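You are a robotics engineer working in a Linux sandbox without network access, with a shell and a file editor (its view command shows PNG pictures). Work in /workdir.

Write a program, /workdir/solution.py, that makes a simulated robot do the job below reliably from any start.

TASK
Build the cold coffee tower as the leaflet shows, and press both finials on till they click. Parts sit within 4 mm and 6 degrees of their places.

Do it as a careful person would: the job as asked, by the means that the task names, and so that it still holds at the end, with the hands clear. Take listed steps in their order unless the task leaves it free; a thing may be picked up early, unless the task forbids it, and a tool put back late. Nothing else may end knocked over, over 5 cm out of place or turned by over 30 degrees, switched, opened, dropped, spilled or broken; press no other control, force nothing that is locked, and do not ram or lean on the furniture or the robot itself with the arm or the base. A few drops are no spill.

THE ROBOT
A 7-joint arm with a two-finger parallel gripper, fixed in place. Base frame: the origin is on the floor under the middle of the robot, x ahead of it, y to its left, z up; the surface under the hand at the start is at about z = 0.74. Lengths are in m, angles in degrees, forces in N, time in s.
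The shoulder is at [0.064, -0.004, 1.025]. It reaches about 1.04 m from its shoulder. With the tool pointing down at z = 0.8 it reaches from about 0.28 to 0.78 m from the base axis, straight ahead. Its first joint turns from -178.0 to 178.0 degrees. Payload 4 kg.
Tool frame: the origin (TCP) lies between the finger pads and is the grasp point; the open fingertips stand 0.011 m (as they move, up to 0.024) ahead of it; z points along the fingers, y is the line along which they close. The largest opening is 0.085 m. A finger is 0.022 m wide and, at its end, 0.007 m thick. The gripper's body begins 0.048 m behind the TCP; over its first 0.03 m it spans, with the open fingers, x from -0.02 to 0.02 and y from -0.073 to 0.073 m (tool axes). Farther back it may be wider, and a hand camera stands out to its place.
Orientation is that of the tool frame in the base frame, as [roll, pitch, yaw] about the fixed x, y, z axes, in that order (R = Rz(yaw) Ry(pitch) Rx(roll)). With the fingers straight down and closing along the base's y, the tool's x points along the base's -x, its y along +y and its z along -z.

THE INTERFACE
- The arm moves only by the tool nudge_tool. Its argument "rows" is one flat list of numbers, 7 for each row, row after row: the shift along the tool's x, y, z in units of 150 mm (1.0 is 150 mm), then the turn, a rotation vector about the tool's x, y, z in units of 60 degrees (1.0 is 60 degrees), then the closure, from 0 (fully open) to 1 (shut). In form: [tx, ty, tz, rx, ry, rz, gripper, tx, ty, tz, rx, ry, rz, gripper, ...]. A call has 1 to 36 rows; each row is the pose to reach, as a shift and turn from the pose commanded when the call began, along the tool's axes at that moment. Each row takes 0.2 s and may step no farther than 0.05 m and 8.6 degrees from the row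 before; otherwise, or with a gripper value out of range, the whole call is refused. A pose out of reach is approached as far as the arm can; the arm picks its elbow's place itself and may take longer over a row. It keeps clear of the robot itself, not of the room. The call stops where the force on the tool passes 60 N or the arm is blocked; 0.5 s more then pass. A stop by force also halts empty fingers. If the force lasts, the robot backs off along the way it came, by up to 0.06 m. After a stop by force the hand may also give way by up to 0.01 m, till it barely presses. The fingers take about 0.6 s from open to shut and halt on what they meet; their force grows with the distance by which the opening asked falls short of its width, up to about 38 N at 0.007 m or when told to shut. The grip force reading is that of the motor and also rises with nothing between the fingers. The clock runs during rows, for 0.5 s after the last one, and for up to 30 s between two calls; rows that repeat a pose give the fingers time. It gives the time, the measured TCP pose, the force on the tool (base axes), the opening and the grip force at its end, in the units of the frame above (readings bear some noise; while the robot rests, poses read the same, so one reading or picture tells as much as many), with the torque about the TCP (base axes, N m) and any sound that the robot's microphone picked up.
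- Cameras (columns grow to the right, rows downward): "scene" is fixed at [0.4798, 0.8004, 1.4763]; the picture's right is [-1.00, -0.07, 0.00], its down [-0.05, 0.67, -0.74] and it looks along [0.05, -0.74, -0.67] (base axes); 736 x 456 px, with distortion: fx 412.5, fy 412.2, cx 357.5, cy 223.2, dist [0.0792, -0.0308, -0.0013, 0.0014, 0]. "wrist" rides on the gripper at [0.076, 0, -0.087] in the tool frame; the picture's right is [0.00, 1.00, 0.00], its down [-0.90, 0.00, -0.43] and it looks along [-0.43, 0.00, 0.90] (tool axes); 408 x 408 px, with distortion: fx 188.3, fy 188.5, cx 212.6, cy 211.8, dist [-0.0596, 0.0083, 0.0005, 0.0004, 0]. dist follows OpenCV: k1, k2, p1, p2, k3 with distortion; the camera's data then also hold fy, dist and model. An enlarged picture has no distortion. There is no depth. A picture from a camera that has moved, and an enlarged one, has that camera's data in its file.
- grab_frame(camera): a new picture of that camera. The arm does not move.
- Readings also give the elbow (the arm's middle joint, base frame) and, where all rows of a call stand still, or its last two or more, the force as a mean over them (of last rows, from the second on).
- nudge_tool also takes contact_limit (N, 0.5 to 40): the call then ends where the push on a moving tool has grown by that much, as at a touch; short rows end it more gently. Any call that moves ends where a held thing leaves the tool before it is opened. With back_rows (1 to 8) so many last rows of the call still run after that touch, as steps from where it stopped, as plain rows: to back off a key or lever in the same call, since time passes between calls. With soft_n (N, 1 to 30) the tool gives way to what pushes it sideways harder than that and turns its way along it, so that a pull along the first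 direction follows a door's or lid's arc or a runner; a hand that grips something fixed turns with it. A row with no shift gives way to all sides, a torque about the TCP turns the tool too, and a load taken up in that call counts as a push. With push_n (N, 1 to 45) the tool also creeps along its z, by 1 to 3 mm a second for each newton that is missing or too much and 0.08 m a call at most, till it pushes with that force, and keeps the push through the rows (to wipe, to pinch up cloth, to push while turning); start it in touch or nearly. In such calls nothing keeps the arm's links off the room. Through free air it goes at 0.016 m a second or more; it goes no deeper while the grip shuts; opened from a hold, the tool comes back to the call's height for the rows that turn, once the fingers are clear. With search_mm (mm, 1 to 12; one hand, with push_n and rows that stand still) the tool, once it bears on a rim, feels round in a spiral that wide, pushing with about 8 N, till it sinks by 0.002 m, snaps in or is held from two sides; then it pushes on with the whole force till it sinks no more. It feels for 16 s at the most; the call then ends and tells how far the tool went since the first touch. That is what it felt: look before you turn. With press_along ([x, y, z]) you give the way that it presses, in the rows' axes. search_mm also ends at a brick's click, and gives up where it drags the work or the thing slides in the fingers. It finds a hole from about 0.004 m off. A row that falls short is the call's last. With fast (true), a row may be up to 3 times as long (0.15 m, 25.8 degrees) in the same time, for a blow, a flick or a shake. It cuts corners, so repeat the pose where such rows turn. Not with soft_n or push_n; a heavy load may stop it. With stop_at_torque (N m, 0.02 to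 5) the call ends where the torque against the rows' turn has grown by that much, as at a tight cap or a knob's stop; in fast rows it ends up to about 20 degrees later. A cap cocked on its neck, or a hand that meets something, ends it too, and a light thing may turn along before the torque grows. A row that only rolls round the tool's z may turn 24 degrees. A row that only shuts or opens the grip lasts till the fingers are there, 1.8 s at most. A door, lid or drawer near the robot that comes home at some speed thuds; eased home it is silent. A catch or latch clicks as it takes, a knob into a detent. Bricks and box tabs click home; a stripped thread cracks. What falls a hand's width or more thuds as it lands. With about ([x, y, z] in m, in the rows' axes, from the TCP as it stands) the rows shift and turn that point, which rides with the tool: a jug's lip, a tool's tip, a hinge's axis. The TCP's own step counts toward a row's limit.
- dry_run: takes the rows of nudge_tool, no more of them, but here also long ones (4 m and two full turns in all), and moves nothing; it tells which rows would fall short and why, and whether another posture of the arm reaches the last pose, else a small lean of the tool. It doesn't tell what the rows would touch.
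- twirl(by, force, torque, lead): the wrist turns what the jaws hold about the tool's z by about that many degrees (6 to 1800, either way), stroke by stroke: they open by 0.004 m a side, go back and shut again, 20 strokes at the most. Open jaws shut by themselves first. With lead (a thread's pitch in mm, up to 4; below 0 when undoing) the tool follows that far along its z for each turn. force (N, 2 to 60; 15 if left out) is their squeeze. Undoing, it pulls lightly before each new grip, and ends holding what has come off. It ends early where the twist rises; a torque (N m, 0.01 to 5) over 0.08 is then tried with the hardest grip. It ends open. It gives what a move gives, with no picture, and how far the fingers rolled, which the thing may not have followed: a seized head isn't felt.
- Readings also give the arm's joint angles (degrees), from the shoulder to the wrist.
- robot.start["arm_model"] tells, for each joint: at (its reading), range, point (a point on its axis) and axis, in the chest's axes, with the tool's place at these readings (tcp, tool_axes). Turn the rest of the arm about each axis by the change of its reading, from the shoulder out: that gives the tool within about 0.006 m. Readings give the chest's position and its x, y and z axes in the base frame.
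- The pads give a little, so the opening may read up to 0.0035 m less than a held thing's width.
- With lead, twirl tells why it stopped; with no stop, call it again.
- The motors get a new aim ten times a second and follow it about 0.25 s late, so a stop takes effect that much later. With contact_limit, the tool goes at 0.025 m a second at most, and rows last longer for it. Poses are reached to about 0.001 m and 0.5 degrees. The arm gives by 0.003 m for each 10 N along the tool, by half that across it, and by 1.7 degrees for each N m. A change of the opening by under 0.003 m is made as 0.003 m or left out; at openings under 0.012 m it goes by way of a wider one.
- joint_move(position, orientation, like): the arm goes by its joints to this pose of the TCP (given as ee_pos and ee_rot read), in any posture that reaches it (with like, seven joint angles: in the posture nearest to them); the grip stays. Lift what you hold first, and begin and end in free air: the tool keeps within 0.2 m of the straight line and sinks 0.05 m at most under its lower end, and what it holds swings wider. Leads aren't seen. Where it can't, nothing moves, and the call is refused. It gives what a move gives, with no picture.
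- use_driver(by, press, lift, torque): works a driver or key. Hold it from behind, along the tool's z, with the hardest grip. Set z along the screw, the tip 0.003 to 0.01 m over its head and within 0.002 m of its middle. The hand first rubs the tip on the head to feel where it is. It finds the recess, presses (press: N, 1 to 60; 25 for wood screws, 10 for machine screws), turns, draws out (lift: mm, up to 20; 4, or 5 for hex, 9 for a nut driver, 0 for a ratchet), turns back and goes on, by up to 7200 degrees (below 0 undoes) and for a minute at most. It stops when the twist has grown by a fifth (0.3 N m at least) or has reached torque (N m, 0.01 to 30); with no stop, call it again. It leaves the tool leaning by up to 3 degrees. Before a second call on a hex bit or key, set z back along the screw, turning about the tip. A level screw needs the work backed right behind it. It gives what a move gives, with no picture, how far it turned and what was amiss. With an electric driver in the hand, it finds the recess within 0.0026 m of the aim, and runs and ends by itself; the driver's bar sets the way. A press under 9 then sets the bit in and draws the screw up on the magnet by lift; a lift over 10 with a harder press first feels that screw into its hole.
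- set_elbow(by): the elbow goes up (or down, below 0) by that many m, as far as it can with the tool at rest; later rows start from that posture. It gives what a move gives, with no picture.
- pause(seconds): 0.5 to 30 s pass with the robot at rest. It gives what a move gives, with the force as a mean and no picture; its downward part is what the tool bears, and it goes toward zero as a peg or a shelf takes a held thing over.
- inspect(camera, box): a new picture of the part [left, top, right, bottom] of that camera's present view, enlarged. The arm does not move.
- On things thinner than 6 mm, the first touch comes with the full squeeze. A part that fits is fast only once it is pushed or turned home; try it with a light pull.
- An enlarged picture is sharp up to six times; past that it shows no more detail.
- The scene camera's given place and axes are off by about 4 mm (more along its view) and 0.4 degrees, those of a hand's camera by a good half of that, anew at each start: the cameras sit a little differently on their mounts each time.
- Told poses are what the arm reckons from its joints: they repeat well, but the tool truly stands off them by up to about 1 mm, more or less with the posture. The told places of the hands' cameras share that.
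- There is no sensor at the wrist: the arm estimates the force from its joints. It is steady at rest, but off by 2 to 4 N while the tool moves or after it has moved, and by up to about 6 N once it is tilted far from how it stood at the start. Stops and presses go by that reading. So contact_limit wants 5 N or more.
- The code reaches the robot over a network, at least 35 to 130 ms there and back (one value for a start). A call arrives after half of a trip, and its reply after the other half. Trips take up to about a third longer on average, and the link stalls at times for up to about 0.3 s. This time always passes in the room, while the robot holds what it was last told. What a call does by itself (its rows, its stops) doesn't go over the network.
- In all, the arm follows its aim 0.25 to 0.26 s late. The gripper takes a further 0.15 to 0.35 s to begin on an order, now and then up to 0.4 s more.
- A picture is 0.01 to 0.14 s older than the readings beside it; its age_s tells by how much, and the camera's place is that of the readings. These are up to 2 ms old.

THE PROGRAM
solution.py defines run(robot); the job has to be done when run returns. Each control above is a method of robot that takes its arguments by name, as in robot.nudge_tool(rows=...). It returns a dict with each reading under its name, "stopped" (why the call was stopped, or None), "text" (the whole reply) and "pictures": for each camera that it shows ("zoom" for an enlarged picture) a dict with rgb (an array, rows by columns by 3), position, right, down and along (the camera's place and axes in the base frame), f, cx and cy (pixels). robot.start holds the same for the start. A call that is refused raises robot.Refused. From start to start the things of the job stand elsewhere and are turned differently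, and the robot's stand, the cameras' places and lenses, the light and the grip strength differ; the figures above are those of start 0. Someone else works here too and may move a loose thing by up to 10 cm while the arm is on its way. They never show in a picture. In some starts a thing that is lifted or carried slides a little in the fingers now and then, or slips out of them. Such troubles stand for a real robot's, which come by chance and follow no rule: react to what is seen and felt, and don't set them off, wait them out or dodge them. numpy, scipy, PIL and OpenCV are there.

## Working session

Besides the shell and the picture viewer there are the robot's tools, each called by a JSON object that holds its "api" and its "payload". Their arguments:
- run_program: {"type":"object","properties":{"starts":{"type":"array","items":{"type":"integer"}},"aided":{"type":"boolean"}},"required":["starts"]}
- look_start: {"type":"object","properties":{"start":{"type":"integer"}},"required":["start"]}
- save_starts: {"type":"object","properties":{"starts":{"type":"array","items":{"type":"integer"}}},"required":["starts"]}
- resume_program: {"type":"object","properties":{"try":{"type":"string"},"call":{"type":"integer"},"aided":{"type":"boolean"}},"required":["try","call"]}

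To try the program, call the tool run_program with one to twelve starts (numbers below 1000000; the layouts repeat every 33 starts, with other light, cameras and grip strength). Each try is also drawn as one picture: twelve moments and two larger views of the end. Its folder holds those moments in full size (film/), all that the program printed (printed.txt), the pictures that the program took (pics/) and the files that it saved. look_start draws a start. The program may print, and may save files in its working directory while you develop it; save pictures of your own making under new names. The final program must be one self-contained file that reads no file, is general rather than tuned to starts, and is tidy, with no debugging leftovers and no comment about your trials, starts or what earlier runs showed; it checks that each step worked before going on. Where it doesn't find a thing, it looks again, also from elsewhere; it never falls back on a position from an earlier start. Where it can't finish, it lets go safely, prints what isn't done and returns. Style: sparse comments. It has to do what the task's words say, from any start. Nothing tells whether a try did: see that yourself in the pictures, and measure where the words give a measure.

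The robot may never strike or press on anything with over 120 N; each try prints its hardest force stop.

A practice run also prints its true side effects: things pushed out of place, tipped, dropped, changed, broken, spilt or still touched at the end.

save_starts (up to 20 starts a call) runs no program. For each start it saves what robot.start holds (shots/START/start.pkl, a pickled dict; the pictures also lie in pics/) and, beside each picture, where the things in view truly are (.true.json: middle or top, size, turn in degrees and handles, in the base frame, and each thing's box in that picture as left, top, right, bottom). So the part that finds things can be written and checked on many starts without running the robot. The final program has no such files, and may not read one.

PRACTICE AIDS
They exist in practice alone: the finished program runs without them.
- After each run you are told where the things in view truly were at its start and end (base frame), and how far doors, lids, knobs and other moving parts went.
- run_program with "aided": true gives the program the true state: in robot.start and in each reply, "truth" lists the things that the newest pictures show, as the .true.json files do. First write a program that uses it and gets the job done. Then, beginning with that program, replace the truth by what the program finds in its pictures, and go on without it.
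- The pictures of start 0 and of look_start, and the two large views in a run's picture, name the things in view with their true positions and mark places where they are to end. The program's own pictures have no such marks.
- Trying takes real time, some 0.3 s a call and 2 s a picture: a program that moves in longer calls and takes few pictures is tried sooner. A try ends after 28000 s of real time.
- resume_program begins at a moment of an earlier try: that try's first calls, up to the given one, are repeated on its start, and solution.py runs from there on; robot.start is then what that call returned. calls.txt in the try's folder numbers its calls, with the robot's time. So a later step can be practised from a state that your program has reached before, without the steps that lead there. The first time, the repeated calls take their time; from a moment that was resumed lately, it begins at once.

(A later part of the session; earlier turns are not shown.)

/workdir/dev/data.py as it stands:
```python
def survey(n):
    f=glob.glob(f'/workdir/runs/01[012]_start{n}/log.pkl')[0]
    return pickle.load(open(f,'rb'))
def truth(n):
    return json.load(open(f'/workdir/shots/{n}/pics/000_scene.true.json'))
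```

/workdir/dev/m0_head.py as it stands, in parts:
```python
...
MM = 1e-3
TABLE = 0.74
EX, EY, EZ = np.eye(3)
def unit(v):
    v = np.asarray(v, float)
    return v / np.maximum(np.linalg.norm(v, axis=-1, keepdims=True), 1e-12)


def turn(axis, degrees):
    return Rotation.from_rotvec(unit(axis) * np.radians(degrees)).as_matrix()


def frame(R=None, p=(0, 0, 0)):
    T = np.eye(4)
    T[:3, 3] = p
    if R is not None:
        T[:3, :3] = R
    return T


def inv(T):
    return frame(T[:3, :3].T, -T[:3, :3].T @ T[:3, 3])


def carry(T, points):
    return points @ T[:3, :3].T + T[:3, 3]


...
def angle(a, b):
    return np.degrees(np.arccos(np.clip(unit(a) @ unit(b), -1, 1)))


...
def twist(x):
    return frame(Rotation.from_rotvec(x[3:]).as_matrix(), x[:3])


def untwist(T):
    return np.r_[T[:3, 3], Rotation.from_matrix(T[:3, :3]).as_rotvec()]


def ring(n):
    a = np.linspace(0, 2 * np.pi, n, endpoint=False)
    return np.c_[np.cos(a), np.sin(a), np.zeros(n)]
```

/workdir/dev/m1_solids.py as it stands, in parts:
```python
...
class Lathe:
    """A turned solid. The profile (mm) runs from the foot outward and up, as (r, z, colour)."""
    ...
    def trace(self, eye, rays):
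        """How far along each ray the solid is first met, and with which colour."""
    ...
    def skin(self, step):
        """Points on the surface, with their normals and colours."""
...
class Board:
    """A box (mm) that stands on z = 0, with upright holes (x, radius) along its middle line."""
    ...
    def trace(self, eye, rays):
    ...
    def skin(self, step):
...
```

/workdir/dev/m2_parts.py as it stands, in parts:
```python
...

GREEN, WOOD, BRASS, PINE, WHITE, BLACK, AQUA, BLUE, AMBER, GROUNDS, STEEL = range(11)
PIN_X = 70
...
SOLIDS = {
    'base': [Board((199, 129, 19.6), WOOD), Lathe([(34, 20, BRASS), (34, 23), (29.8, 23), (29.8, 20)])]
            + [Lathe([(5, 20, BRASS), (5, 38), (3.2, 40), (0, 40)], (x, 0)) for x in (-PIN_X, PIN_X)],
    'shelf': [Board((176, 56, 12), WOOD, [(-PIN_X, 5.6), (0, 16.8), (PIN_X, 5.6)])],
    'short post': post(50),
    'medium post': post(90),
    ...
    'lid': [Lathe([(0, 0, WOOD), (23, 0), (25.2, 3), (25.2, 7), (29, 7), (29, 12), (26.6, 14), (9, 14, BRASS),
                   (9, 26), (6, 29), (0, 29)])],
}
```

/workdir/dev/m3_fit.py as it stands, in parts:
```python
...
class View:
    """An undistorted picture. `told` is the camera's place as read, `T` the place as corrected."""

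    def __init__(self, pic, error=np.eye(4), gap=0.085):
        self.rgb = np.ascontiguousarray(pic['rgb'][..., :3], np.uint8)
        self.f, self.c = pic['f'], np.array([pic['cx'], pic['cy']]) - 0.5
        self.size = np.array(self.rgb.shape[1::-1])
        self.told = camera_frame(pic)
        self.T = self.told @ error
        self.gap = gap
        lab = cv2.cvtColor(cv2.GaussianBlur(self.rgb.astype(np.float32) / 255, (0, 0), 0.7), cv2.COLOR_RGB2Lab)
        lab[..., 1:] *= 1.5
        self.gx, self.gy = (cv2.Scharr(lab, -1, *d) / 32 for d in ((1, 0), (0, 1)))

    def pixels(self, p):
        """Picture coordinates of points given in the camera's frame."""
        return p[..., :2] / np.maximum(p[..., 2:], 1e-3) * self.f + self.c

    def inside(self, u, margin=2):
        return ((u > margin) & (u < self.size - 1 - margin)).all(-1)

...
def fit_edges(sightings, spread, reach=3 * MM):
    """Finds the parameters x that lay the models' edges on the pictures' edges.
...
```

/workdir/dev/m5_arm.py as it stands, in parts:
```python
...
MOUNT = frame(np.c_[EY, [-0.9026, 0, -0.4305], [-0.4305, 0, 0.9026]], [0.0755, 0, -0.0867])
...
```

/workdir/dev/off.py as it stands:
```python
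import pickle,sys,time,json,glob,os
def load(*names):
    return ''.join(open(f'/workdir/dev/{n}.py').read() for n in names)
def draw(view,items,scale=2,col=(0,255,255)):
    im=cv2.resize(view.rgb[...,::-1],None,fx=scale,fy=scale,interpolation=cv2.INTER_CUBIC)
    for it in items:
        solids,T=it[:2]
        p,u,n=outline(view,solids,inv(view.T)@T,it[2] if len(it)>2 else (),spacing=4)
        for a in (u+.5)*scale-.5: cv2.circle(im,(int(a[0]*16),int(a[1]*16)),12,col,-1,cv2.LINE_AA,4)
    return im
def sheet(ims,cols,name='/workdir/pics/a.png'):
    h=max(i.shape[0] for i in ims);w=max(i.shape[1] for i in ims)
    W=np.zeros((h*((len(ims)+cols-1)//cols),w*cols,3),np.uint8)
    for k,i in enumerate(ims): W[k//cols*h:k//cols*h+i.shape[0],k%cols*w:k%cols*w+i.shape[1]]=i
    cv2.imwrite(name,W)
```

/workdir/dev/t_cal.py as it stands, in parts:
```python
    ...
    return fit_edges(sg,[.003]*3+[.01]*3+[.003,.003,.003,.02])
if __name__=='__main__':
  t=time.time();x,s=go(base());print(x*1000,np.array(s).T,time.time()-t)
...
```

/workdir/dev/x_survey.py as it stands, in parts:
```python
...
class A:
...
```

```bash
cd /workdir; python - <<'E'
s=open('dev/m2_parts.py').read()
s=s.replace("GREEN, WOOD, BRASS, PINE, WHITE, BLACK, AQUA, BLUE, AMBER, GROUNDS, STEEL = range(11)","GREEN, WOOD, BRASS, PINE, WHITE, BLACK, AQUA, BLUE, AMBER, GROUNDS, STEEL, PAPER = range(12)")
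s=s.replace("""                   (9, 26), (6, 29), (0, 29)])],
}
""","""                   (9, 26), (6, 29), (0, 29)])],
    'rack': [Board((310, 80, 30), PINE, [(x, 17.2) for x in (-117, -39, 39, 117)])],
    'peg board': [Board((299, 59.6, 11.5), PINE)]
                 + [Lathe([(4.8, 12, PINE), (4.8, 25), (3, 27), (0, 27)], (x, 0)) for x in range(-125, 126, 50)],
    'leaflet': [Board((420, 297, 3), PAPER, at=(0, 148.5, -3))],
}
""")
s=s.rstrip()+'''
BOARDS = ('leaflet', 'rack', 'peg board', 'base', 'shelf')
SKIN = {kind: [np.concatenate(a) for a in zip(*[s.skin((8 if kind in BOARDS else 4) * MM) for s in solids])]
        for kind, solids in SOLIDS.items()}
BOUNDS = {kind: np.array([skin[0].min(0), skin[0].max(0)]) for kind, skin in SKIN.items()}
COUNT = {kind: 3 if kind == 'shelf' else 2 if kind == 'finial' or 'post' in kind else 1 for kind in SOLIDS}


class Thing:
    def __init__(self, kind, T):
        self.kind, self.T, self.solids = kind, T, SOLIDS[kind]

    @property
    def middle(self):
        return carry(self.T, BOUNDS[self.kind].mean(0))

    @property
    def tilt(self):
        return angle(self.T[:3, 2], EZ)

    @property
    def points(self):
        return carry(self.T, SKIN[self.kind][0])


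def hand_boxes(gap):
    """The hand as boxes (low and high corner, tool frame): first the fingers, then the rest."""
    y = gap / MM / 2
    tip = 24.3 - 13.3 * (y / 42.5) ** 2.7
    finger = [[(-11, y, tip - 38), (11, y + 7.5, tip)], [(-11, y + 7, tip - 45), (11, y + 14, tip - 7)],
              [(-19, y + 4, -80), (19, y + 33, tip - 40)], [(-19, y / 2 + 8, -80), (19, y + 8, tip / 2 - 56)]]
    mirrored = [[(a[0], -b[1], a[2]), (b[0], -a[1], b[2])] for a, b in finger]
    body = [[(-20, -60, -100), (20, 60, -68)], [(-40, -40, -200), (40, 40, -93)], [(-30, -38, -95), (30, 38, -72)],
            [(-58, -17, -122), (-35, 17, -82)], [(35, -14, -130), (97, 14, -80)], [(35, -46, -175), (80, 46, -128)]]
    return np.array(finger + mirrored + body) * MM
'''
open('dev/m2_parts.py','w').write(s)
E
cat > dev/t4.py <<'E'
exec(open('dev/off.py').read()); exec(load('m0_head','m1_solids','m2_parts','m3_fit','m5_arm','data'))
L=pickle.load(open('runs/008_start0/log.pkl','rb'))
print([(i,l[0],l[1],l[3]['finger_gap']) for i,l in enumerate(L)])
ims=[]
for l in L:
    if l[1]!='wrist': continue
    v=View(l[4]);gap=l[3]['finger_gap']
    S=[Board((b[1]-b[0])/MM,BLACK,at=np.r_[b[:,:2].mean(0),b[0,2]]/MM) for b in hand_boxes(gap)[:8]]
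    ims.append(draw(v,[(S,v.T@inv(MOUNT))],1))
sheet(ims[:8],4)
E
python dev/t4.py
```

```text
[(0, 'grip 0.085', 'scene', 0.0851), (1, 'gripw 0.085', 'wrist', 0.0851), (2, 'grip 0.056', 'scene', 0.056), (3, 'gripw 0.056', 'wrist', 0.056), (4, 'grip 0.022', 'scene', 0.022), (5, 'gripw 0.022', 'wrist', 0.022), (6, 'grip 0', 'scene', 0.0), (7, 'gripw 0', 'wrist', 0.0), (8, 'side', 'scene', 0.0), (9, 'basket', 'scene', 0.0539), (10, 'basket', 'wrist', 0.0539), (11, 'basket under', 'scene', 0.0539), (12, 'disc', 'scene', 0.0539), (13, 'disc', 'wrist', 0.0539), (14, 'disc under', 'scene', 0.0539), (15, 'lid', 'scene', 0.0175), (16, 'lid', 'wrist', 0.0175), (17, 'lid under', 'scene', 0.0175), (18, 'carafe', 'scene', 0.0542), (19, 'carafe', 'wrist', 0.0542), (20, 'valve', 'scene', 0.0451), (21, 'valve', 'wrist', 0.0451), (22, 'amber', 'scene', 0.0542), (23, 'amber', 'wrist', 0.0542), (24, 'funnel', 'scene', 0.0508), (25, 'funnel', 'wrist', 0.0508), (26, 'blue', 'scene', 0.0577), (27, 'blue', 'wrist', 0.0577), (28, 'spost', 'scene', 0.022), (29, 'spost', 'wrist', 0.022), (30, 'spost under', 'scene', 0.022)]
```

View /workdir/pics/a.png

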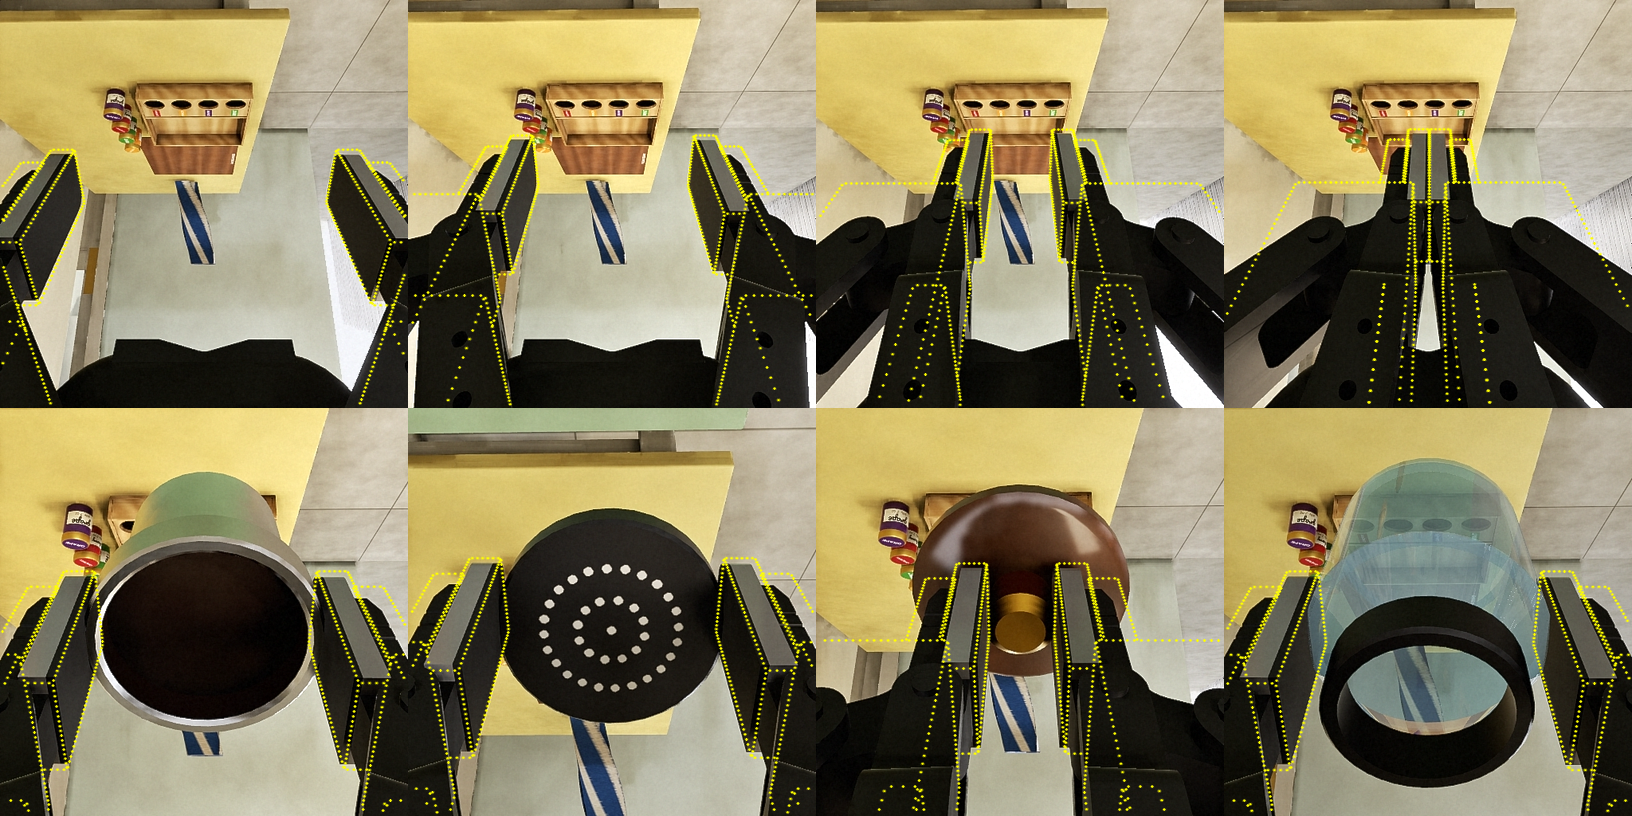

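```bash
cd /workdir
cat > dev/m4_colour.py <<'E'
# ---------------------------------------------------------------- colours

TABLE_TINT = np.array([150.0, 175.0, 135.0])
PALETTE = {}


def table_tint(rgb):
    """The table's colour in a picture, or None where too little of it shows."""
    p = rgb[::4, ::4].reshape(-1, 3).astype(float)
    green = p[(p[:, 1] > 1.04 * p[:, 0]) & (p[:, 1] > 1.12 * p[:, 2]) & (p[:, 1] > 60)]
    if len(green) < 0.04 * len(p):
        return None
    return np.median(green[green[:, 1] >= np.median(green[:, 1])], axis=0)


def shade(rgb):
    """Colours as brightness and two hues, in steps that can just be told apart."""
    r, g, b = np.moveaxis(np.log(rgb + 16), -1, 0)
    return np.stack([(r + g + b) / 0.6, (r - g) / 0.055, (r / 2 + g / 2 - b) / 0.085], -1).astype(np.float32)


SAMPLES = [shade(np.frombuffer(bytes.fromhex(PALETTE[c]), np.uint8).reshape(-1, 3).astype(float))
           for c in sorted(PALETTE)]


def likelihoods(rgb, tint):
    """For each pixel, the log of the chance that it shows each material."""
    x = shade(rgb * (TABLE_TINT / tint)).reshape(-1, 3)
    p = np.column_stack([((1 + ((x[:, None] - s) ** 2).sum(2) / 6) ** -4.5).mean(1) for s in SAMPLES]) + 1e-9
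    return np.log(p / p.sum(1, keepdims=True) + 0.015).reshape(*rgb.shape[:2], -1).astype(np.float32)
E
cat > dev/m4_find.py <<'E'
# ---------------------------------------------------------------- finding things

CELL = 5 * MM
CORNER = np.array([0.1, -0.8])
CELLS = (180, 320)
RESTS = {'funnel': (0, 55, 90, 180), 'valve': (0, 52, 90, 180), 'beaker': (0, 47, 90, 180),
         'flask': (0, 56, 90, 180), 'lid': (0, 143), 'disc': (0,), 'basket': (0, 85), 'carafe': (0, 90, 180),
         'finial': (0, 90), 'leaflet': (60,), **{f'{size} post': (0, 90) for size in ('short', 'medium', 'long')}}
SHOULDER = {'funnel': 26 * MM, 'valve': 26 * MM, 'beaker': 15 * MM, 'flask': 14 * MM}


def cast(solids, T, eye, rays):
    """Distances and colours where rays from eye meet solids that stand at T."""
    eye, rays = carry(inv(T), eye), rays @ T[:3, :3]
    t, colour = (np.array(a) for a in zip(*[s.trace(eye, rays) for s in solids]))
    return t.min(0), colour[t.argmin(0), np.arange(len(rays))]


def hand_solids(gap):
    return [Board((b[1] - b[0]) / MM, BLACK, at=np.r_[b[:, :2].mean(0), b[0, 2]] / MM)
            for b in hand_boxes(gap)[:9]]


class Canvas:
    """A view at half size, with the distance and the likelihood of what explains each pixel so far."""

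    def __init__(self, view, table, things=()):
        self.view, self.eye = view, view.T[:3, 3]
        self.ll = view.likelihoods()
        self.shape = self.ll.shape[:2]
        u = np.indices(self.shape)[::-1].transpose(1, 2, 0) * 2 + 0.5
        self.rays = unit(np.dstack([(u - view.c) / view.f, np.ones(self.shape)]) @ view.T[:3, :3].T)
        self.P = np.array([[view.f, 0, view.c[0] - 0.5], [0, view.f, view.c[1] - 0.5], [0, 0, 2]]) @ inv(view.T)[:3]
        self.depth = (self.eye[2] - TABLE + 0.004) / np.maximum(-self.rays[..., 2], 1e-3)
        i = np.rint((self.eye[:2] + self.rays[..., :2] * self.depth[..., None] - CORNER) / CELL).astype(int)
        on_table = table[i[..., 0].clip(0, CELLS[0] - 1), i[..., 1].clip(0, CELLS[1] - 1)]
        self.best = np.where(on_table, self.ll[..., GREEN], self.ll.max(2))
        hand = cast(hand_solids(view.gap), view.T @ inv(MOUNT), self.eye, self.rays.reshape(-1, 3))[0]
        self.depth[ndimage.binary_dilation(np.isfinite(hand).reshape(self.shape), iterations=2)] = 0
        for thing in things:
            self.add(thing)

    def pixels(self, points):
        h = points @ self.P[:, :3].T + self.P[:, 3]
        return h[..., :2] / np.maximum(h[..., 2:], 1e-3)

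    def cover(self, thing):
        """The pixels in which the thing would show: rows, columns, distances and colours."""
        u = self.pixels(thing.points)
        low, high = (np.clip(a, 0, self.shape[::-1]).astype(int) for a in (u.min(0) - 2, u.max(0) + 4))
        y, x = np.mgrid[low[1]:high[1], low[0]:high[0]].reshape(2, -1)
        t, colour = cast(thing.solids, thing.T, self.eye, self.rays[y, x]) if len(y) else (y, y)
        front = t < self.depth[y, x]
        return y[front], x[front], t[front], colour[front]

    def add(self, thing):
        y, x, t, colour = self.cover(thing)
        self.depth[y, x] = t
        self.best[y, x] = np.maximum(self.ll[y, x, colour], self.ll[y, x].max(1) - 1.5 if thing.kind == 'leaflet' else -9)

    def gain(self, points, colour):
        """How much better the pixels of these points are explained by their colours."""
        u = np.rint(self.pixels(points)).astype(int)
        x, y = u[..., 0].clip(0, self.shape[1] - 1), u[..., 1].clip(0, self.shape[0] - 1)
        shown = (x == u[..., 0]) & (y == u[..., 1]) & (np.linalg.norm(points - self.eye, axis=-1) < self.depth[y, x] + 0.004)
        return shown * (self.ll[y, x, colour] - self.best[y, x])


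def table_top(views):
    """Which cells of the ground plan belong to the table."""
    votes = np.zeros(CELLS)
    for view in views:
        canvas = Canvas(view, np.ones(CELLS, bool))
        seen = canvas.depth > 0
        votes += plan_of(canvas, (seen * np.where(canvas.ll.argmax(2) == GREEN, 1, -0.5)).astype(np.float32), TABLE)
    labels, _ = ndimage.label(ndimage.binary_opening(votes > 0.2, iterations=2))
    sizes = np.bincount(labels.ravel(), minlength=2)
    cells = np.argwhere(labels == 1 + sizes[1:].argmax())[:, ::-1].astype(np.int32)
    mask = np.zeros(CELLS, np.uint8)
    return cv2.fillConvexPoly(mask, cv2.convexHull(cells), 1) > 0 if len(cells) else mask > 0


def plan_of(canvas, image, z):
    """An image of the canvas as it falls on the ground plan at height z."""
    H = canvas.P @ [[0, CELL, CORNER[0]], [CELL, 0, CORNER[1]], [0, 0, z], [0, 0, 1]]
    return cv2.warpPerspective(image, H, CELLS[::-1], flags=cv2.INTER_LINEAR | cv2.WARP_INVERSE_MAP)
E
cat > dev/t_col.py <<'E'
exec(open('dev/off.py').read()); exec(load('m0_head','m1_solids','m2_parts','m3_fit','m5_arm','data','m4_colour','m4_find'))
NAME={'tower base':'base','tower shelf':'shelf','small carafe':'carafe','china funnel':'funnel','amber beaker':'beaker','grounds basket':'basket','spreader disc':'disc','drip valve':'valve'}
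View.likelihoods=lambda v: np.zeros((204,204,12),np.float32)
X=[];Y=[];tints=[]
for n in range(33):
    st,log=survey(n);V=[View(p) for t,T,r,p in log if t=='survey']
    th=[];odd=[]
    for t in truth(n)['things']:
        k=NAME.get(t['name'],t['name'])
        if k not in SOLIDS: continue
        if t['tilt']>3: odd.append(t['centre']);continue
        th.append(Thing(k,frame(turn(EZ,t['yaw']),np.array(t['centre'])-EZ*t['size'][2]/2)))
    ps=[t for t in th if t.kind in('medium post','long post')]
    m=np.mean([t.T[:3,3] for t in ps],0);d=unit(np.mean([t.T[:3,3] for t in ps if t.kind=='medium post'],0)-m)
    th.append(Thing('peg board',frame(np.c_[d,np.cross(EZ,d),EZ],m+d*.05-EZ*.012)))
    if n==9: th.append(Thing('leaflet',frame(turn(EZ,-92.3)@turn(EX,60),[.7054,-.0796,.7443])))
    for v in V:
        tint=table_tint(v.rgb)
        if tint is None: continue
        tints.append(tint)
        c=Canvas(v,np.ones(CELLS,bool));lab=np.full(c.shape,-1)
        for t in th:
            y,x,d,col=c.cover(t);c.depth[y,x]=d;lab[y,x]=col
        small=cv2.resize(v.rgb,(204,204),interpolation=cv2.INTER_AREA).astype(float);rgb=small*(TABLE_TINT/tint)
        r,g,b=rgb.transpose(2,0,1)
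        P=c.eye+c.rays*c.depth[...,None];central=(abs(P[...,0]-.5)<.13)&(abs(P[...,1])<.45)&(c.depth>0)
        lab[(lab<0)&central&(g>r*1.03)&(g>b*1.05)]=GREEN
        lab[(lab<0)&central&(b>r*1.5)&(b>g*1.12)&(b>50)]=BLUE
        for k in range(12):
            m=lab==k
            if k not in(GREEN,BRASS,STEEL,BLACK): m=ndimage.binary_erosion(m)
            p=rgb[m];p=p[np.random.permutation(len(p))[:2000 if k==PAPER else 150]];X.append(p);Y.append(np.full(len(p),k))
X=np.vstack(X);Y=np.concatenate(Y);np.savez('dev/col0.npz',X=X,Y=Y)
print(np.bincount(Y),np.percentile(tints,[0,5,50,95,100],axis=0))
E
time python dev/t_col.py
cat > dev/t_pal.py <<'E'
exec(open('dev/off.py').read()); exec(load('m0_head','m1_solids','m2_parts','m4_colour'))
from scipy.cluster.vq import kmeans2
D=np.load(sys.argv[1]);X,Y=D['X'],D['Y'];K=12
names='GREEN, WOOD, BRASS, PINE, WHITE, BLACK, AQUA, BLUE, AMBER, GROUNDS, STEEL, PAPER'.split(', ')
rng=np.random.default_rng(0)
Xs=[X[Y==k][rng.integers(0,(Y==k).sum(),5000)] for k in range(12)]
F=[shade(x).astype(float) for x in Xs]
def dens(x,s): return (1+((x[:,None]-s)**2).sum(2)/6)**-4.5
M=[]
for f in F:
    m=f[rng.integers(0,len(f),K)]+rng.normal(0,.1,(K,3))
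    for it in range(60):
        d2=((f[:,None]-m)**2).sum(2);w=(1+d2/6)**-4.5;w=w/(w.sum(1,keepdims=True)+2e-4)/(1+d2/6);m=(w.T@f)/w.sum(0)[:,None]
    M.append(m)
# discriminative polish
M=np.array(M);A=np.vstack(F);lab=np.repeat(np.arange(12),5000);mo=0;ve=0
for it in range(int(sys.argv[2])):
    i=rng.integers(0,len(A),2000);x=A[i];df=x[:,None,None]-M;q=1+(df**2).sum(3)/6;w=q**-4.5;p=w.mean(2)+1e-9;tot=p.sum(1,keepdims=True);post=p/tot
    oh=np.eye(12)[lab[i]];pt=(post*oh).sum(1,keepdims=True)
    dl=(pt/(pt+.015))*(oh/p-1/tot)+.15*oh/(p+1e-5)
    g=((dl[...,None]*w/K*1.5/q)[...,None]*df).mean(0)
    mo=.9*mo+.1*g;ve=.99*ve+.01*g*g;M+=.03*(1-it/int(sys.argv[2]))*mo/(np.sqrt(ve/(1-.99**(it+1)))+1e-7)
def unshade(m):
    B=np.array([[1,1,1],[1,-1,0],[.5,.5,-1]])/np.array([[.6],[.055],[.085]])
    return np.clip(np.rint(np.exp(m@np.linalg.inv(B).T)-16),0,255).astype(np.uint8)
txt='PALETTE = {\n'
for k in range(12):
    c=unshade(M[k]);c=c[np.argsort(c.sum(1))];txt+=f"    {names[k]}: '"+' '.join(bytes(a).hex() for a in c)+"',\n"
txt+='}\n'
s=open('dev/m4_colour.py').read();a=s.index('PALETTE = {');b=s.index('}',a)+2
open('dev/m4_colour.py','w').write(s[:a]+txt+s[b:]);exec(load('m4_colour'))
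for k in range(12):
    l=likelihoods(Xs[k][None],TABLE_TINT)[0];print(f'{names[k]:8}',np.bincount(l.argmax(1),minlength=12)*100//len(l),l[:,k].mean().round(2))
E
time python dev/t_pal.py dev/col0.npz 400
```

```text
[59400 47928 50503 32945 14964 24762 19325  8199 16870 14841 16897  7878] [[115.   128.    84.  ]
 [131.   144.75 105.  ]
 [165.   182.5  143.  ]
 [201.25 218.25 180.25]
 [228.   255.   220.  ]]
GREEN    [87  0  0  0  0  0  0  0  0  0  9  0] -0.36
WOOD     [ 0 84  2  1  2  0  0  0  5  2  0  2] -0.47
BRASS    [ 2  5 72  5  0  0  0  0  9  0  1  1] -0.74
PINE     [ 0  0  0 93  1  0  0  0  3  0  0  0] -0.25
WHITE    [ 1  0  0  0 62  3  0  0  0  0  1 30] -0.86
BLACK    [ 2  0  0  0  3 74  8  0  0  0  8  2] -0.73
AQUA     [ 1  0  0  0  0  1 94  0  0  0  0  1] -0.25
BLUE     [ 0  0  0  0  0  0  0 99  0  0  0  0] 0.01
AMBER    [ 0  6  1  2  0  0  0  0 87  0  0  0] -0.44
GROUNDS  [ 0  0  0  0  1  3  0  0  0 92  1  0] -0.25
STEEL    [ 9  0  0  0 10  8  0  0  0  2 56 12] -1.0
PAPER    [ 0  3  0  1 11  2  0  0  0  1  1 76] -0.9
real	0m27.317s
user	0m26.334s
sys	0m0.473s

real	0m6.643s
user	0m6.444s
sys	0m0.230s
```

```bash
cd /workdir; python - <<'E'
s=open('dev/m3_fit.py').read()
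s=s.replace("""    def __init__(self, pic, error=np.eye(4), gap=0.085):
""","""    def __init__(self, pic, error=np.eye(4), gap=0.085, tint=None):
""")
s=s.replace("""        self.gap = gap
""","""        self.gap = gap
        self.tint = next(t for t in (table_tint(self.rgb), tint, TABLE_TINT) if t is not None)
        self.ll = None
""")
s=s.replace("""    def pixels(self, p):
""","""    def likelihoods(self):
        if self.ll is None:
            half = cv2.resize(self.rgb, None, fx=0.5, fy=0.5, interpolation=cv2.INTER_AREA)
            self.ll = likelihoods(half, self.tint)
        return self.ll

    def pixels(self, p):
""")
open('dev/m3_fit.py','w').write(s)
E
cat >> dev/m4_find.py <<'E'


def resting(kind, tilt):
    """The pose of a thing that rests at this tilt on z = 0, with its middle over the origin."""
    R = turn(EX, tilt)
    middle = R @ BOUNDS[kind].mean(0)
    return frame(R, [-middle[0], -middle[1], -(SKIN[kind][0] @ R[2]).min()])


def footing(kind, tilt, xy, things):
    """The height on which a thing with its middle at each xy would rest."""
    z = np.full(len(xy), TABLE)
    for board in things:
        if board.kind in BOARDS[1:] and kind not in BOARDS:
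            slab = board.solids[0]
            p = carry(inv(board.T), np.c_[xy, z])
            top = board.T[2, 3] + 2 * slab.half[2]
            z[(np.abs(p[:, :2]) < slab.half[:2]).all(1)] = top
            for x, r in slab.holes:
                if r > 0.01 and tilt == 0 and kind in SHOULDER:
                    z[np.hypot(p[:, 0] - x, p[:, 1]) < 0.008] = max(TABLE, top - SHOULDER[kind])
    return z


def seeds(canvases, kinds, things, allowed, rng):
    """Likely poses for each kind, from a dense search of the ground plan."""
    step, levels = 6 * MM, 26
    volume = np.zeros((levels, *CELLS, len(SAMPLES)), np.float32)
    for c in canvases:
        gain = np.maximum(c.ll - c.best[..., None], -2.5) * (c.depth > 0)[..., None]
        for k in range(0, len(SAMPLES), 4):
            image = np.ascontiguousarray(gain[..., k:k + 4])
            for level in range(levels):
                volume[level, ..., k:k + 4] += plan_of(c, image, TABLE + level * step)
    strides = np.array(volume.strides) // volume.itemsize
    evidence = volume[:12].max(0)
    for kind in kinds:
        skin, _, colours = SKIN[kind]
        wide = kind in BOARDS
        near = ndimage.maximum_filter(evidence[..., np.unique(colours)].max(2), 5) > 1.5
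        cells = np.argwhere(near & allowed)
        cells = cells[(cells % 2 == 0).all(1)] if wide else cells
        xy = cells * CELL + CORNER
        for tilt in RESTS.get(kind, (0,)) if len(cells) else ():
            T, points, shades = resting(kind, tilt), [], []
            for eye in ring(5) * 0.16 + EZ * 0.4:
                rays = unit(carry(T, skin[rng.integers(len(skin), size=30 if wide else 16)]) - eye)
                t, colour = cast(SOLIDS[kind], T, eye, rays)
                hit = np.isfinite(t)
                points.append(eye + rays[hit] * t[hit, None])
                shades.append(colour[hit])
            points, shades = np.vstack(points), np.concatenate(shades)
            low = points[:, 2] < (levels - 1) * step
            points, shades = points[low], shades[low]
            z = footing(kind, tilt, xy, things)
            yaws = (np.arange(-130, -49, 5) if kind == 'leaflet' else np.arange(0, 180, 6) if wide
                    else np.arange(0, 360, 20) if tilt % 180 else [0])
            origin = (np.c_[np.rint((z - TABLE) / step).astype(int), cells] @ strides[:3]).astype(np.int32)
            scores = []
            for yaw in yaws:
                offset = np.rint(points @ turn(EZ, yaw).T / [CELL, CELL, step]).astype(int) @ strides[[1, 2, 0]]
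                scores.append(volume.take(origin[:, None] + (offset + shades).astype(np.int32), mode='clip').mean(1))
            best, score = np.argmax(scores, 0), np.max(scores, 0)
            for _ in range(COUNT[kind] + (3 if 'post' in kind and tilt == 0 else 1)):
                i = score.argmax()
                if score[i] < 0.5:
                    break
                yield Thing(kind, frame(turn(EZ, yaws[best[i]]), np.r_[xy[i], z[i]]) @ T)
                score[np.linalg.norm(xy - xy[i], axis=1) < (0.05 if wide else 0.025)] = 0


def settle(thing, canvases, spread, rng):
    """Shifts and turns a thing about its middle till its colours lie best on the pictures."""
    skin, normals, colours = SKIN[thing.kind]
    pick = rng.permutation(len(skin))[:900 if thing.kind in BOARDS else 450]
    middle = thing.middle
    p, n, colours = carry(thing.T, skin[pick]), normals[pick] @ thing.T[:3, :3].T, colours[pick]
    samples = []
    for c in canvases:
        u = c.pixels(p)
        if ((u > 0) & (u < c.shape[::-1])).all(1).any():
            rays = unit(p - c.eye)
            facing = -(rays * n).sum(1)
            free = cast(thing.solids, thing.T, c.eye, rays)[0] > np.linalg.norm(p - c.eye, axis=1) - 2 * MM
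            samples.append((c, np.flatnonzero(np.where(facing > 0, free, facing > -0.3))))
    x, width = np.zeros(6), np.array(spread, float)
    for _ in range(9):
        tries = x + rng.normal(size=(40, 6)) * width
        R = np.swapaxes(Rotation.from_rotvec(tries[:, 3:]).as_matrix(), 1, 2)
        points, facings = (p - middle) @ R + middle + tries[:, None, :3], n @ R
        score = np.zeros(len(tries))
        for c, i in samples:
            d = c.eye - points[:, i]
            area = np.maximum(0, (d * facings[:, i]).sum(2)) / (d * d).sum(2) ** 1.5
            score += (area * c.gain(points[:, i], colours[i])).sum(1)
        elite = tries[np.argsort(-score)[:7]]
        x, width = elite.mean(0), 0.5 * width + 0.5 * elite.std(0)
    return Thing(thing.kind, nudged(thing, x))


def nudged(thing, x):
    middle = thing.middle
    return frame(p=middle) @ twist(x) @ frame(p=-middle) @ thing.T


def worth(thing, canvases):
    """How much the thing adds to explaining the pictures, and how far its colours fall short on average."""
    gain = miss = count = 0
    for c in canvases:
        y, x, _, colour = c.cover(thing)
        if len(y):
            ll = c.ll[y, x, colour]
            gain += (ll - c.best[y, x]).sum()
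            miss += (c.ll[y, x].max(1) - ll).sum()
            count += len(y)
    return gain, miss / max(count, 1), count


def screens_for(thing, view, others):
    near = [t for t in others if t is not thing and t.kind != 'leaflet'
            and np.linalg.norm(t.middle - thing.middle) < 0.25]
    return [(t.solids, t.T) for t in near] + [(hand_solids(view.gap), view.T @ inv(MOUNT))]


def refine(thing, views, others, spread, reach=4 * MM):
    """The thing as its edges place it, and how well the edges bear it out."""
    views = [v for v in views if v.inside(v.pixels(carry(inv(v.T), thing.points[::7]))).mean() > 0.2]
    x, support = fit_edges([(v, thing.solids, lambda x, v=v: inv(v.T) @ nudged(thing, x), screens_for(thing, v, others))
                            for v in views], spread, reach)
    return Thing(thing.kind, nudged(thing, x)), sum(s * n for s, n in support) / (1 + sum(n for _, n in support))


FLAT = np.array([4 * MM, 4 * MM, 0.5 * MM, 0.005, 0.005, 0.15])
FREE = np.array([4 * MM, 4 * MM, 4 * MM, 0.15, 0.15, 0.15])


def find(views, table, known, wanted, allowed=None):
    """Looks for the wanted kinds (a list, with repeats) among what the known things leave unexplained."""
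    rng = np.random.default_rng(0)
    canvases = [Canvas(v, table, known) for v in views]
    allowed = ndimage.binary_dilation(table, iterations=2) & (True if allowed is None else allowed)
    found, wanted = [], list(wanted)
    for wide in (True, False, True, False):
        kinds = [k for k in dict.fromkeys(wanted) if (k in BOARDS) == wide]
        if not kinds:
            continue
        ranked = []
        for seed in seeds(canvases, kinds, known + found, allowed, rng):
            ranked.append([worth(seed, canvases)[0] * 1.6, seed, False])
        while ranked:
            ranked.sort(key=lambda r: r[0])
            claim, thing, settled = ranked.pop()
            if thing.kind not in wanted or claim <= 0:
                continue
            gain, miss, count = worth(thing, canvases)
            if gain * (1 if settled else 1.6) < 0.95 * claim:
                ranked.append([gain * (1 if settled else 1.6), thing, settled])
            elif not settled:
                thing = settle(thing, canvases, FLAT * [1, 1, 0, 0, 0, 0.4 if wide else 1], rng)
                gain = worth(thing, canvases)[0]
                if 5 < thing.tilt < 175 and not wide:
                    leaning = settle(thing, canvases, FREE * 1.3, rng)
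                    if worth(leaning, canvases)[0] > 1.1 * gain:
                        thing, gain = leaning, worth(leaning, canvases)[0] / 1.05
                ranked.append([gain, thing, True])
            else:
                thing, support = refine(thing, views, known + found, FLAT if wide else FREE * 0.7)
                gain, miss, count = worth(thing, canvases)
                thing.stats = (round(support, 2), round(gain / max(count, 1), 2), round(miss, 2), count)
                if support > 0.15 and gain > 0.3 * count and miss < 1.5:
                    found.append(thing)
                    wanted.remove(thing.kind)
                    for c in canvases:
                        c.add(thing)
    return found
E
cat > dev/t_find.py <<'E'
exec(open('dev/off.py').read()); exec(load('m0_head','m1_solids','m2_parts','m4_colour','m3_fit','m5_arm','data','m4_find'))
NAME={'tower base':'base','tower shelf':'shelf','small carafe':'carafe','china funnel':'funnel','amber beaker':'beaker','grounds basket':'basket','spreader disc':'disc','drip valve':'valve','water flask':'flask','flask lid':'lid'}
def one(n):
    st,log=survey(n);V=[View(p) for t,T,r,p in log if t=='survey']
    t0=time.time();table=table_top(V)
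    wanted=[k for k in SOLIDS for _ in range(COUNT[k])]
    F=find(V,table,[],wanted)
    for t in F: wanted.remove(t.kind)
    bad=[];worst=0
    for t in truth(n)['things']:
        k=NAME.get(t['name'],t['name']);c=[f for f in F if f.kind==k]
        if not c: continue
        mid=lambda f: carry(f.T,EZ*t['size'][2]/2)
        f=min(c,key=lambda f:np.linalg.norm(mid(f)-t['centre']));e=np.linalg.norm(mid(f)-t['centre'])
        if k=='peg board': continue
        if e>.008 or abs(f.tilt-t['tilt'])>12: bad.append((k,round(e*1e3),round(f.tilt),t['tilt'],f.stats))
        else: worst=max(worst,e)
    pickle.dump([(f.kind,f.T,f.stats) for f in F],open(f'/tmp/found{n}.pkl','wb'))
    return f'{n} {time.time()-t0:.0f}s worst {worst*1e3:.1f} missing {wanted} bad {bad} odd {[(f.kind,round(f.tilt)) for f in F if f.tilt>8 and f.kind!="leaflet"]}'.replace('np.float64','').replace('np.float32',''),V,F
if __name__=='__main__':
    ns=[int(a) for a in sys.argv[1:]]
    for n in ns:
        s,V,F=one(n);print(s,flush=True)
    if len(ns)==1:
        print(' '.join(f'{f.kind}{f.stats}' for f in F).replace('np.float64','').replace('np.float32',''))
        sheet([draw(v,[(f.solids,f.T) for f in F],1) for v in V],4)
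E
export OMP_NUM_THREADS=1 OPENBLAS_NUM_THREADS=1; python dev/t_find.py 9
```

```text
9 19s worst 5.1 missing [] bad [] odd [('flask', 58), ('finial', 67), ('finial', 87)]
leaflet(0.57, (2.61), (0.5), 35549) rack(0.52, (3.8), (0.22), 21334) base(0.43, (3.77), (0.22), 19170) carafe(0.43, (3.21), (0.12), 2790) basket(0.48, (3.05), (0.35), 1429) long post(0.32, (3.15), (0.57), 1427) long post(0.27, (2.97), (0.67), 1412) funnel(0.48, (2.46), (0.37), 1554) valve(0.42, (3.14), (0.51), 1218) flask(0.3, (3.38), (0.45), 1969) medium post(0.27, (3.13), (0.49), 982) medium post(0.32, (3.14), (0.55), 930) finial(0.23, (3.57), (0.18), 515) disc(0.56, (2.64), (0.13), 609) peg board(0.4, (3.47), (0.19), 9594) shelf(0.47, (3.54), (0.29), 5309) shelf(0.5, (3.36), (0.46), 4087) shelf(0.41, (2.7), (1.17), 3253) lid(0.37, (3.43), (0.44), 1279) beaker(0.27, (3.29), (0.2), 1192) finial(0.4, (3.34), (0.35), 341) short post(0.38, (1.88), (1.23), 474) short post(0.37, (1.47), (0.83), 285)
```

```bash
cd /workdir; python - <<'E'
s=open('dev/m4_find.py').read()
s=s.replace("""    for wide in (True, False, True, False):
        kinds = [k for k in dict.fromkeys(wanted) if (k in BOARDS) == wide]
        if not kinds:
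            continue
""","""    small = [k for k in SOLIDS if k not in BOARDS]
    for stage in (('leaflet', 'rack', 'base'), ('peg board', 'shelf'), small, BOARDS, small):
        kinds, wide = [k for k in stage if k in wanted], stage is not small
        if not kinds:
            continue
""")
open('dev/m4_find.py','w').write(s)
E
export OMP_NUM_THREADS=1 OPENBLAS_NUM_THREADS=1; (python dev/t_find.py $(seq 0 2 32) > /tmp/a.txt 2>&1 & python dev/t_find.py $(seq 1 2 31) > /tmp/b.txt 2>&1; wait); sort -n /tmp/a.txt /tmp/b.txt | tr -d "'"
```

```text
0 14s worst 3.4 missing [] bad [] odd [(finial, 84), (finial, 92)]
1 19s worst 4.1 missing [long post, funnel] bad [(medium post, 48, 1, 0, (0.26, (2.2), (0.64), 959)), (short post, 309, 4, 0, (0.17, (1.38), (0.93), 579)), (long post, 51, 0, 0, (0.31, (2.16), (1.02), 910))] odd [(finial, 91), (finial, 94)]
2 14s worst 6.6 missing [] bad [] odd [(flask, 59), (finial, 89), (finial, 91)]
3 18s worst 7.6 missing [] bad [] odd [(finial, 80)]
4 15s worst 4.8 missing [leaflet] bad [] odd [(finial, 88), (finial, 91)]
5 17s worst 7.4 missing [] bad [(long post, 50, 0, 0, (0.31, (2.02), (0.88), 1238))] odd [(long post, 90), (short post, 90), (finial, 83), (finial, 85)]
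6 13s worst 1.8 missing [] bad [(beaker, 16, 179, 0, (0.25, (2.92), (0.61), 3462))] odd [(beaker, 179), (finial, 95), (finial, 92)]
7 15s worst 6.5 missing [] bad [] odd [(finial, 85), (finial, 88)]
8 13s worst 7.6 missing [] bad [(long post, 8, 1, 0, (0.31, (2.2), (0.95), 1151))] odd [(beaker, 89), (short post, 97), (short post, 91), (finial, 91), (finial, 89)]
9 17s worst 4.1 missing [medium post] bad [(medium post, 50, 2, 0, (0.29, (2.53), (0.46), 998)), (short post, 261, 0, 0, (0.38, (1.88), (1.23), 475))] odd [(flask, 58), (finial, 89), (finial, 87)]
10 13s worst 3.1 missing [medium post] bad [(medium post, 50, 1, 0, (0.29, (1.61), (1.11), 672)), (short post, 185, 6, 0, (0.19, (1.68), (1.15), 593))] odd [(basket, 9), (finial, 86), (finial, 91)]
11 14s worst 3.7 missing [] bad [] odd [(finial, 92), (finial, 92)]
12 14s worst 3.9 missing [] bad [] odd [(basket, 8), (short post, 89), (flask, 58), (finial, 93), (funnel, 58), (finial, 92)]
13 13s worst 2.7 missing [] bad [] odd [(flask, 92), (funnel, 59), (finial, 89)]
14 17s worst 2.0 missing [] bad [] odd [(finial, 91), (finial, 87)]
15 14s worst 4.2 missing [] bad [] odd [(short post, 70), (finial, 91), (finial, 91)]
16 14s worst 6.5 missing [] bad [] odd [(flask, 58), (finial, 90)]
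17 16s worst 4.7 missing [] bad [(medium post, 50, 1, 0, (0.27, (2.29), (0.57), 1052)), (short post, 224, 0, 0, (0.36, (2.02), (0.95), 353)), (long post, 49, 1, 0, (0.28, (2.51), (0.53), 1489))] odd [(valve, 54), (long post, 91), (finial, 91), (finial, 88)]
18 15s worst 7.4 missing [] bad [(funnel, 12, 5, 53, (0.22, (2.37), (0.42), 1961)), (basket, 9, 2, 0, (0.33, (2.76), (0.45), 3179)), (valve, 9, 4, 0, (0.37, (3.71), (0.16), 1013))] odd [(finial, 86), (finial, 94)]
19 14s worst 3.7 missing [] bad [(beaker, 16, 89, 90, (0.17, (2.55), (1.31), 1901))] odd [(beaker, 89), (finial, 89), (finial, 89)]
20 18s worst 4.2 missing [finial] bad [(medium post, 51, 1, 0, (0.24, (2.29), (0.58), 967)), (long post, 50, 0, 0, (0.28, (2.64), (0.71), 1119))] odd [(long post, 88), (medium post, 87), (finial, 89)]
21 15s worst 4.4 missing [] bad [(medium post, 51, 0, 0, (0.33, (2.61), (0.55), 1023)), (short post, 172, 5, 0, (0.21, (2.18), (0.86), 568)), (long post, 49, 0, 0, (0.33, (2.78), (0.53), 1477))] odd [(long post, 84), (finial, 89), (finial, 92)]
22 14s worst 4.1 missing [] bad [] odd [(valve, 55), (finial, 91), (finial, 88)]
23 15s worst 4.5 missing [] bad [] odd [(finial, 88), (finial, 89)]
24 18s worst 2.9 missing [carafe] bad [(medium post, 51, 1, 0, (0.2, (2.34), (0.65), 1183)), (medium post, 101, 1, 0, (0.2, (2.34), (0.65), 1183)), (short post, 275, 2, 0, (0.16, (1.8), (1.06), 747)), (long post, 299, 95, 0, (0.16, (2.07), (1.17), 1873)), (long post, 259, 95, 0, (0.16, (2.07), (1.17), 1873))] odd [(flask, 58), (long post, 95), (long post, 89), (finial, 86), (finial, 75)]
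25 14s worst 4.0 missing [] bad [] odd [(finial, 9)]
26 14s worst 6.9 missing [] bad [] odd [(finial, 94), (finial, 88)]
27 16s worst 4.5 missing [] bad [(beaker, 13, 89, 90, (0.18, (3.33), (0.42), 2626))] odd [(beaker, 89), (finial, 88)]
28 14s worst 4.7 missing [] bad [] odd [(flask, 89), (finial, 89), (finial, 94)]
29 19s worst 5.4 missing [] bad [(medium post, 51, 1, 0, (0.23, (2.3), (0.56), 1096)), (long post, 50, 1, 0, (0.28, (2.39), (0.46), 1146))] odd [(long post, 87), (finial, 91)]
30 20s worst 6.9 missing [beaker] bad [] odd [(flask, 89), (finial, 90), (finial, 95)]
31 14s worst 4.0 missing [] bad [(medium post, 49, 0, 0, (0.37, (2.38), (0.76), 791)), (long post, 52, 0, 0, (0.32, (2.29), (0.64), 720))] odd [(flask, 61), (finial, 92), (finial, 91)]
32 20s worst 7.9 missing [short post, medium post, beaker] bad [(medium post, 49, 4, 0, (0.19, (1.7), (1.02), 709)), (medium post, 99, 4, 0, (0.19, (1.7), (1.02), 709)), (short post, 384, 4, 0, (0.18, (1.76), (1.29), 851)), (long post, 97, 3, 0, (0.17, (2.02), (0.84), 1263)), (long post, 47, 3, 0, (0.17, (2.02), (0.84), 1263))] odd [(flask, 58), (finial, 88), (finial, 91)]
```

```bash
cd /workdir; cat >> dev/m4_find.py <<'E'


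def pad_solids(gap):
    return hand_solids(gap)[0:5:4]


def calibrate(views, boards, fingers):
    """Finds how the camera sits on its mount, from the boards and the finger pads; corrects the views."""
    error = inv(views[0].told) @ views[0].T

    def pose(i, x):
        return nudged(boards[i], np.r_[x[7 + 3 * i:9 + 3 * i], x[6], 0, 0, x[9 + 3 * i]])

    sightings = [(v, pad_solids(v.gap), lambda x: inv(MOUNT @ error @ twist(x[:6])), ()) for v in fingers]
    for i, board in enumerate(boards):
        board.T = frame(turn(EZ, np.degrees(np.arctan2(board.T[1, 0], board.T[0, 0]))), np.r_[board.T[:2, 3], TABLE])
        sightings += [(v, board.solids, lambda x, v=v, i=i: inv(v.told @ error @ twist(x[:6])) @ pose(i, x),
                       screens_for(board, v, ())) for v in views if shows(v, board)]
    x, support = fit_edges(sightings, [3 * MM] * 3 + [0.008] * 3 + [0.5 * MM] + [4 * MM, 4 * MM, 0.03] * len(boards), 5 * MM)
    for i, board in enumerate(boards):
        board.T = pose(i, x)
    for v in views + fingers:
        v.T = v.told @ error @ twist(x[:6])
    return error @ twist(x[:6]), x[6], support
E
python - <<'E'
s=open('/workdir/dev/m4_find.py').read()
s=s.replace("""    views = [v for v in views if v.inside(v.pixels(carry(inv(v.T), thing.points[::7]))).mean() > 0.2]
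""","""    views = [v for v in views if shows(v, thing)]
""")
s=s.replace("""def refine(thing""","""def shows(view, thing):
    return view.inside(view.pixels(carry(inv(view.T), thing.points[::7]))).mean() > 0.2


def refine(thing""")
open('/workdir/dev/m4_find.py','w').write(s)
E
cat > dev/t_cal2.py <<'E'
exec(open('dev/t_find.py').read().split("def one")[0])
np.set_printoptions(precision=1,suppress=True,linewidth=200,sign=' ')
for n in map(int,sys.argv[1:]):
    st,log=survey(n);V=[View(p) for t,T,r,p in log if t=='survey'];G=[View(p,gap=r['finger_gap']) for t,T,r,p in log if t=='fingers']
    F=[Thing(k,T) for k,T,s in pickle.load(open(f'/tmp/found{n}.pkl','rb')) if k in BOARDS[1:]]
    t0=time.time();out=[]
    for g in ([],G):
        for v in V+G: v.T=v.told
        E,dz,s=calibrate(V,F,g);s=np.array(s);out.append(f'{untwist(E)*1e3} dz {dz*1e3:.1f} s {s[0,0]:.2f} {np.average(s[:,0],weights=s[:,1]):.2f}')
    e=[]
    for t in truth(n)['things']:
        k=NAME.get(t['name'],t['name']);c=[f.T[:2,3]-t['centre'][:2] for f in F if f.kind==k]
        if c: e.append(min(c,key=np.linalg.norm))
    print(n,*out,np.mean(e,0)*1e3,f'{np.std(e,0).max()*1e3:.1f}',flush=True)
E
export OMP_NUM_THREADS=1 OPENBLAS_NUM_THREADS=1; (python dev/t_cal2.py 0 2 3 5 8 18 > /tmp/a.txt 2>&1 & time python dev/t_cal2.py 19 24 26 30 32 > /tmp/b.txt 2>&1; wait); sort -n /tmp/a.txt /tmp/b.txt
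```

```text
0 [-1.   0.4  0.8  1.3  2.9  3.4] dz 0.0 s 0.47 0.47 [ 0.5  0.9 -0.4  1.6 -0.5  2.4] dz 1.1 s 0.27 0.46 [-0.3 -0.4] 0.5
2 [-1.  -0.5  1.6 -2.8 -6.  -0.5] dz -0.1 s 0.66 0.44 [-1.2  0.3  1.7 -1.  -5.6 -0.5] dz 0.1 s 0.22 0.43 [-0.7 -0.2] 0.3
3 [ 0.5 -2.1 -1.2  6.2 -1.9  1.4] dz -0.0 s 0.58 0.48 [ 1.  -1.9 -1.6  6.4 -2.9  1. ] dz 0.4 s 0.19 0.47 [-0.9  1.4] 0.3
5 [ 0.9  0.2 -5.  -6.7 -4.2 -3.1] dz -0.0 s 0.46 0.46 [-0.8  1.3 -5.4 -4.4 -0.7 -2.3] dz 0.4 s 0.27 0.45 [-0.5  0.1] 0.3
8 [-0.1 -2.9  0.6  5.5  2.2  0. ] dz 0.0 s 0.61 0.53 [ 0.1 -2.3 -0.4  6.1  1.6 -0.3] dz 1.1 s 0.31 0.52 [ 0.3 -0.1] 0.2
18 [-1.3 -0.3  6.4 -7.4  5.9 -2.9] dz 0.2 s 0.54 0.49 [-0.9  0.5  5.5 -6.4  5.  -3.6] dz 1.2 s 0.28 0.48 [-0.9 -0.1] 0.4
19 [ 1.  -0.7  2.8  0.3  0.1 -0.6] dz 0.1 s 0.47 0.41 [ 0.4 -0.8  3.2  0.6  1.5  0. ] dz -0.3 s 0.26 0.40 [-0.2  0.3] 0.5
24 [ 3.4 -2.  -2.7 -2.5 -7.4 -0.3] dz -0.2 s 0.59 0.44 [ 1.7 -1.2 -3.4 -1.  -3.9  0.6] dz 0.6 s 0.27 0.43 [ 1.8  0.7] 0.2
26 [-1.8  0.2  4.2  0.  -0.9  3.2] dz 0.1 s 0.53 0.49 [-1.8  0.1  3.3 -0.8 -0.9  3.2] dz 0.9 s 0.32 0.48 [-0.5  0. ] 0.3
30 [-2.5 -2.9 -2.8  3.8 -0.9 -0.2] dz -0.2 s 0.50 0.49 [-1.9 -2.9 -2.9  3.8 -2.2 -0.7] dz -0.1 s 0.18 0.48 [-0.5  1. ] 0.3
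32 [-4.1  1.7  4.9  0.2 -1.7  1.5] dz 0.1 s 0.52 0.51 [-3.8  2.   4.5  0.5 -2.5  1. ] dz 0.6 s 0.33 0.50 [-1.6 -0.3] 0.3
real	0m9.040s
user	0m8.735s
sys	0m0.156s
```

```bash
cd /workdir; cat > dev/t4.py <<'E'
exec(open('dev/t_find.py').read().split("def one")[0])
ims=[]
for n in (0,3,30):
    st,log=survey(n);V=[View(p) for t,T,r,p in log if t=='survey'];G=[View(p,gap=r['finger_gap']) for t,T,r,p in log if t=='fingers']
    F=[Thing(k,T) for k,T,s in pickle.load(open(f'/tmp/found{n}.pkl','rb')) if k in BOARDS[1:]]
    E,dz,s=calibrate(V,F,G);g=G[0];g.rgb=(255*(g.rgb/255.)**.6).astype(np.uint8)
    im=draw(g,[(pad_solids(g.gap),g.told@inv(MOUNT))],4)
    ims+=[im[480:1320,:400],im[480:1320,-400:]]
sheet(ims[:4],4)
E
python dev/t4.py
```

```text
(no output)
```

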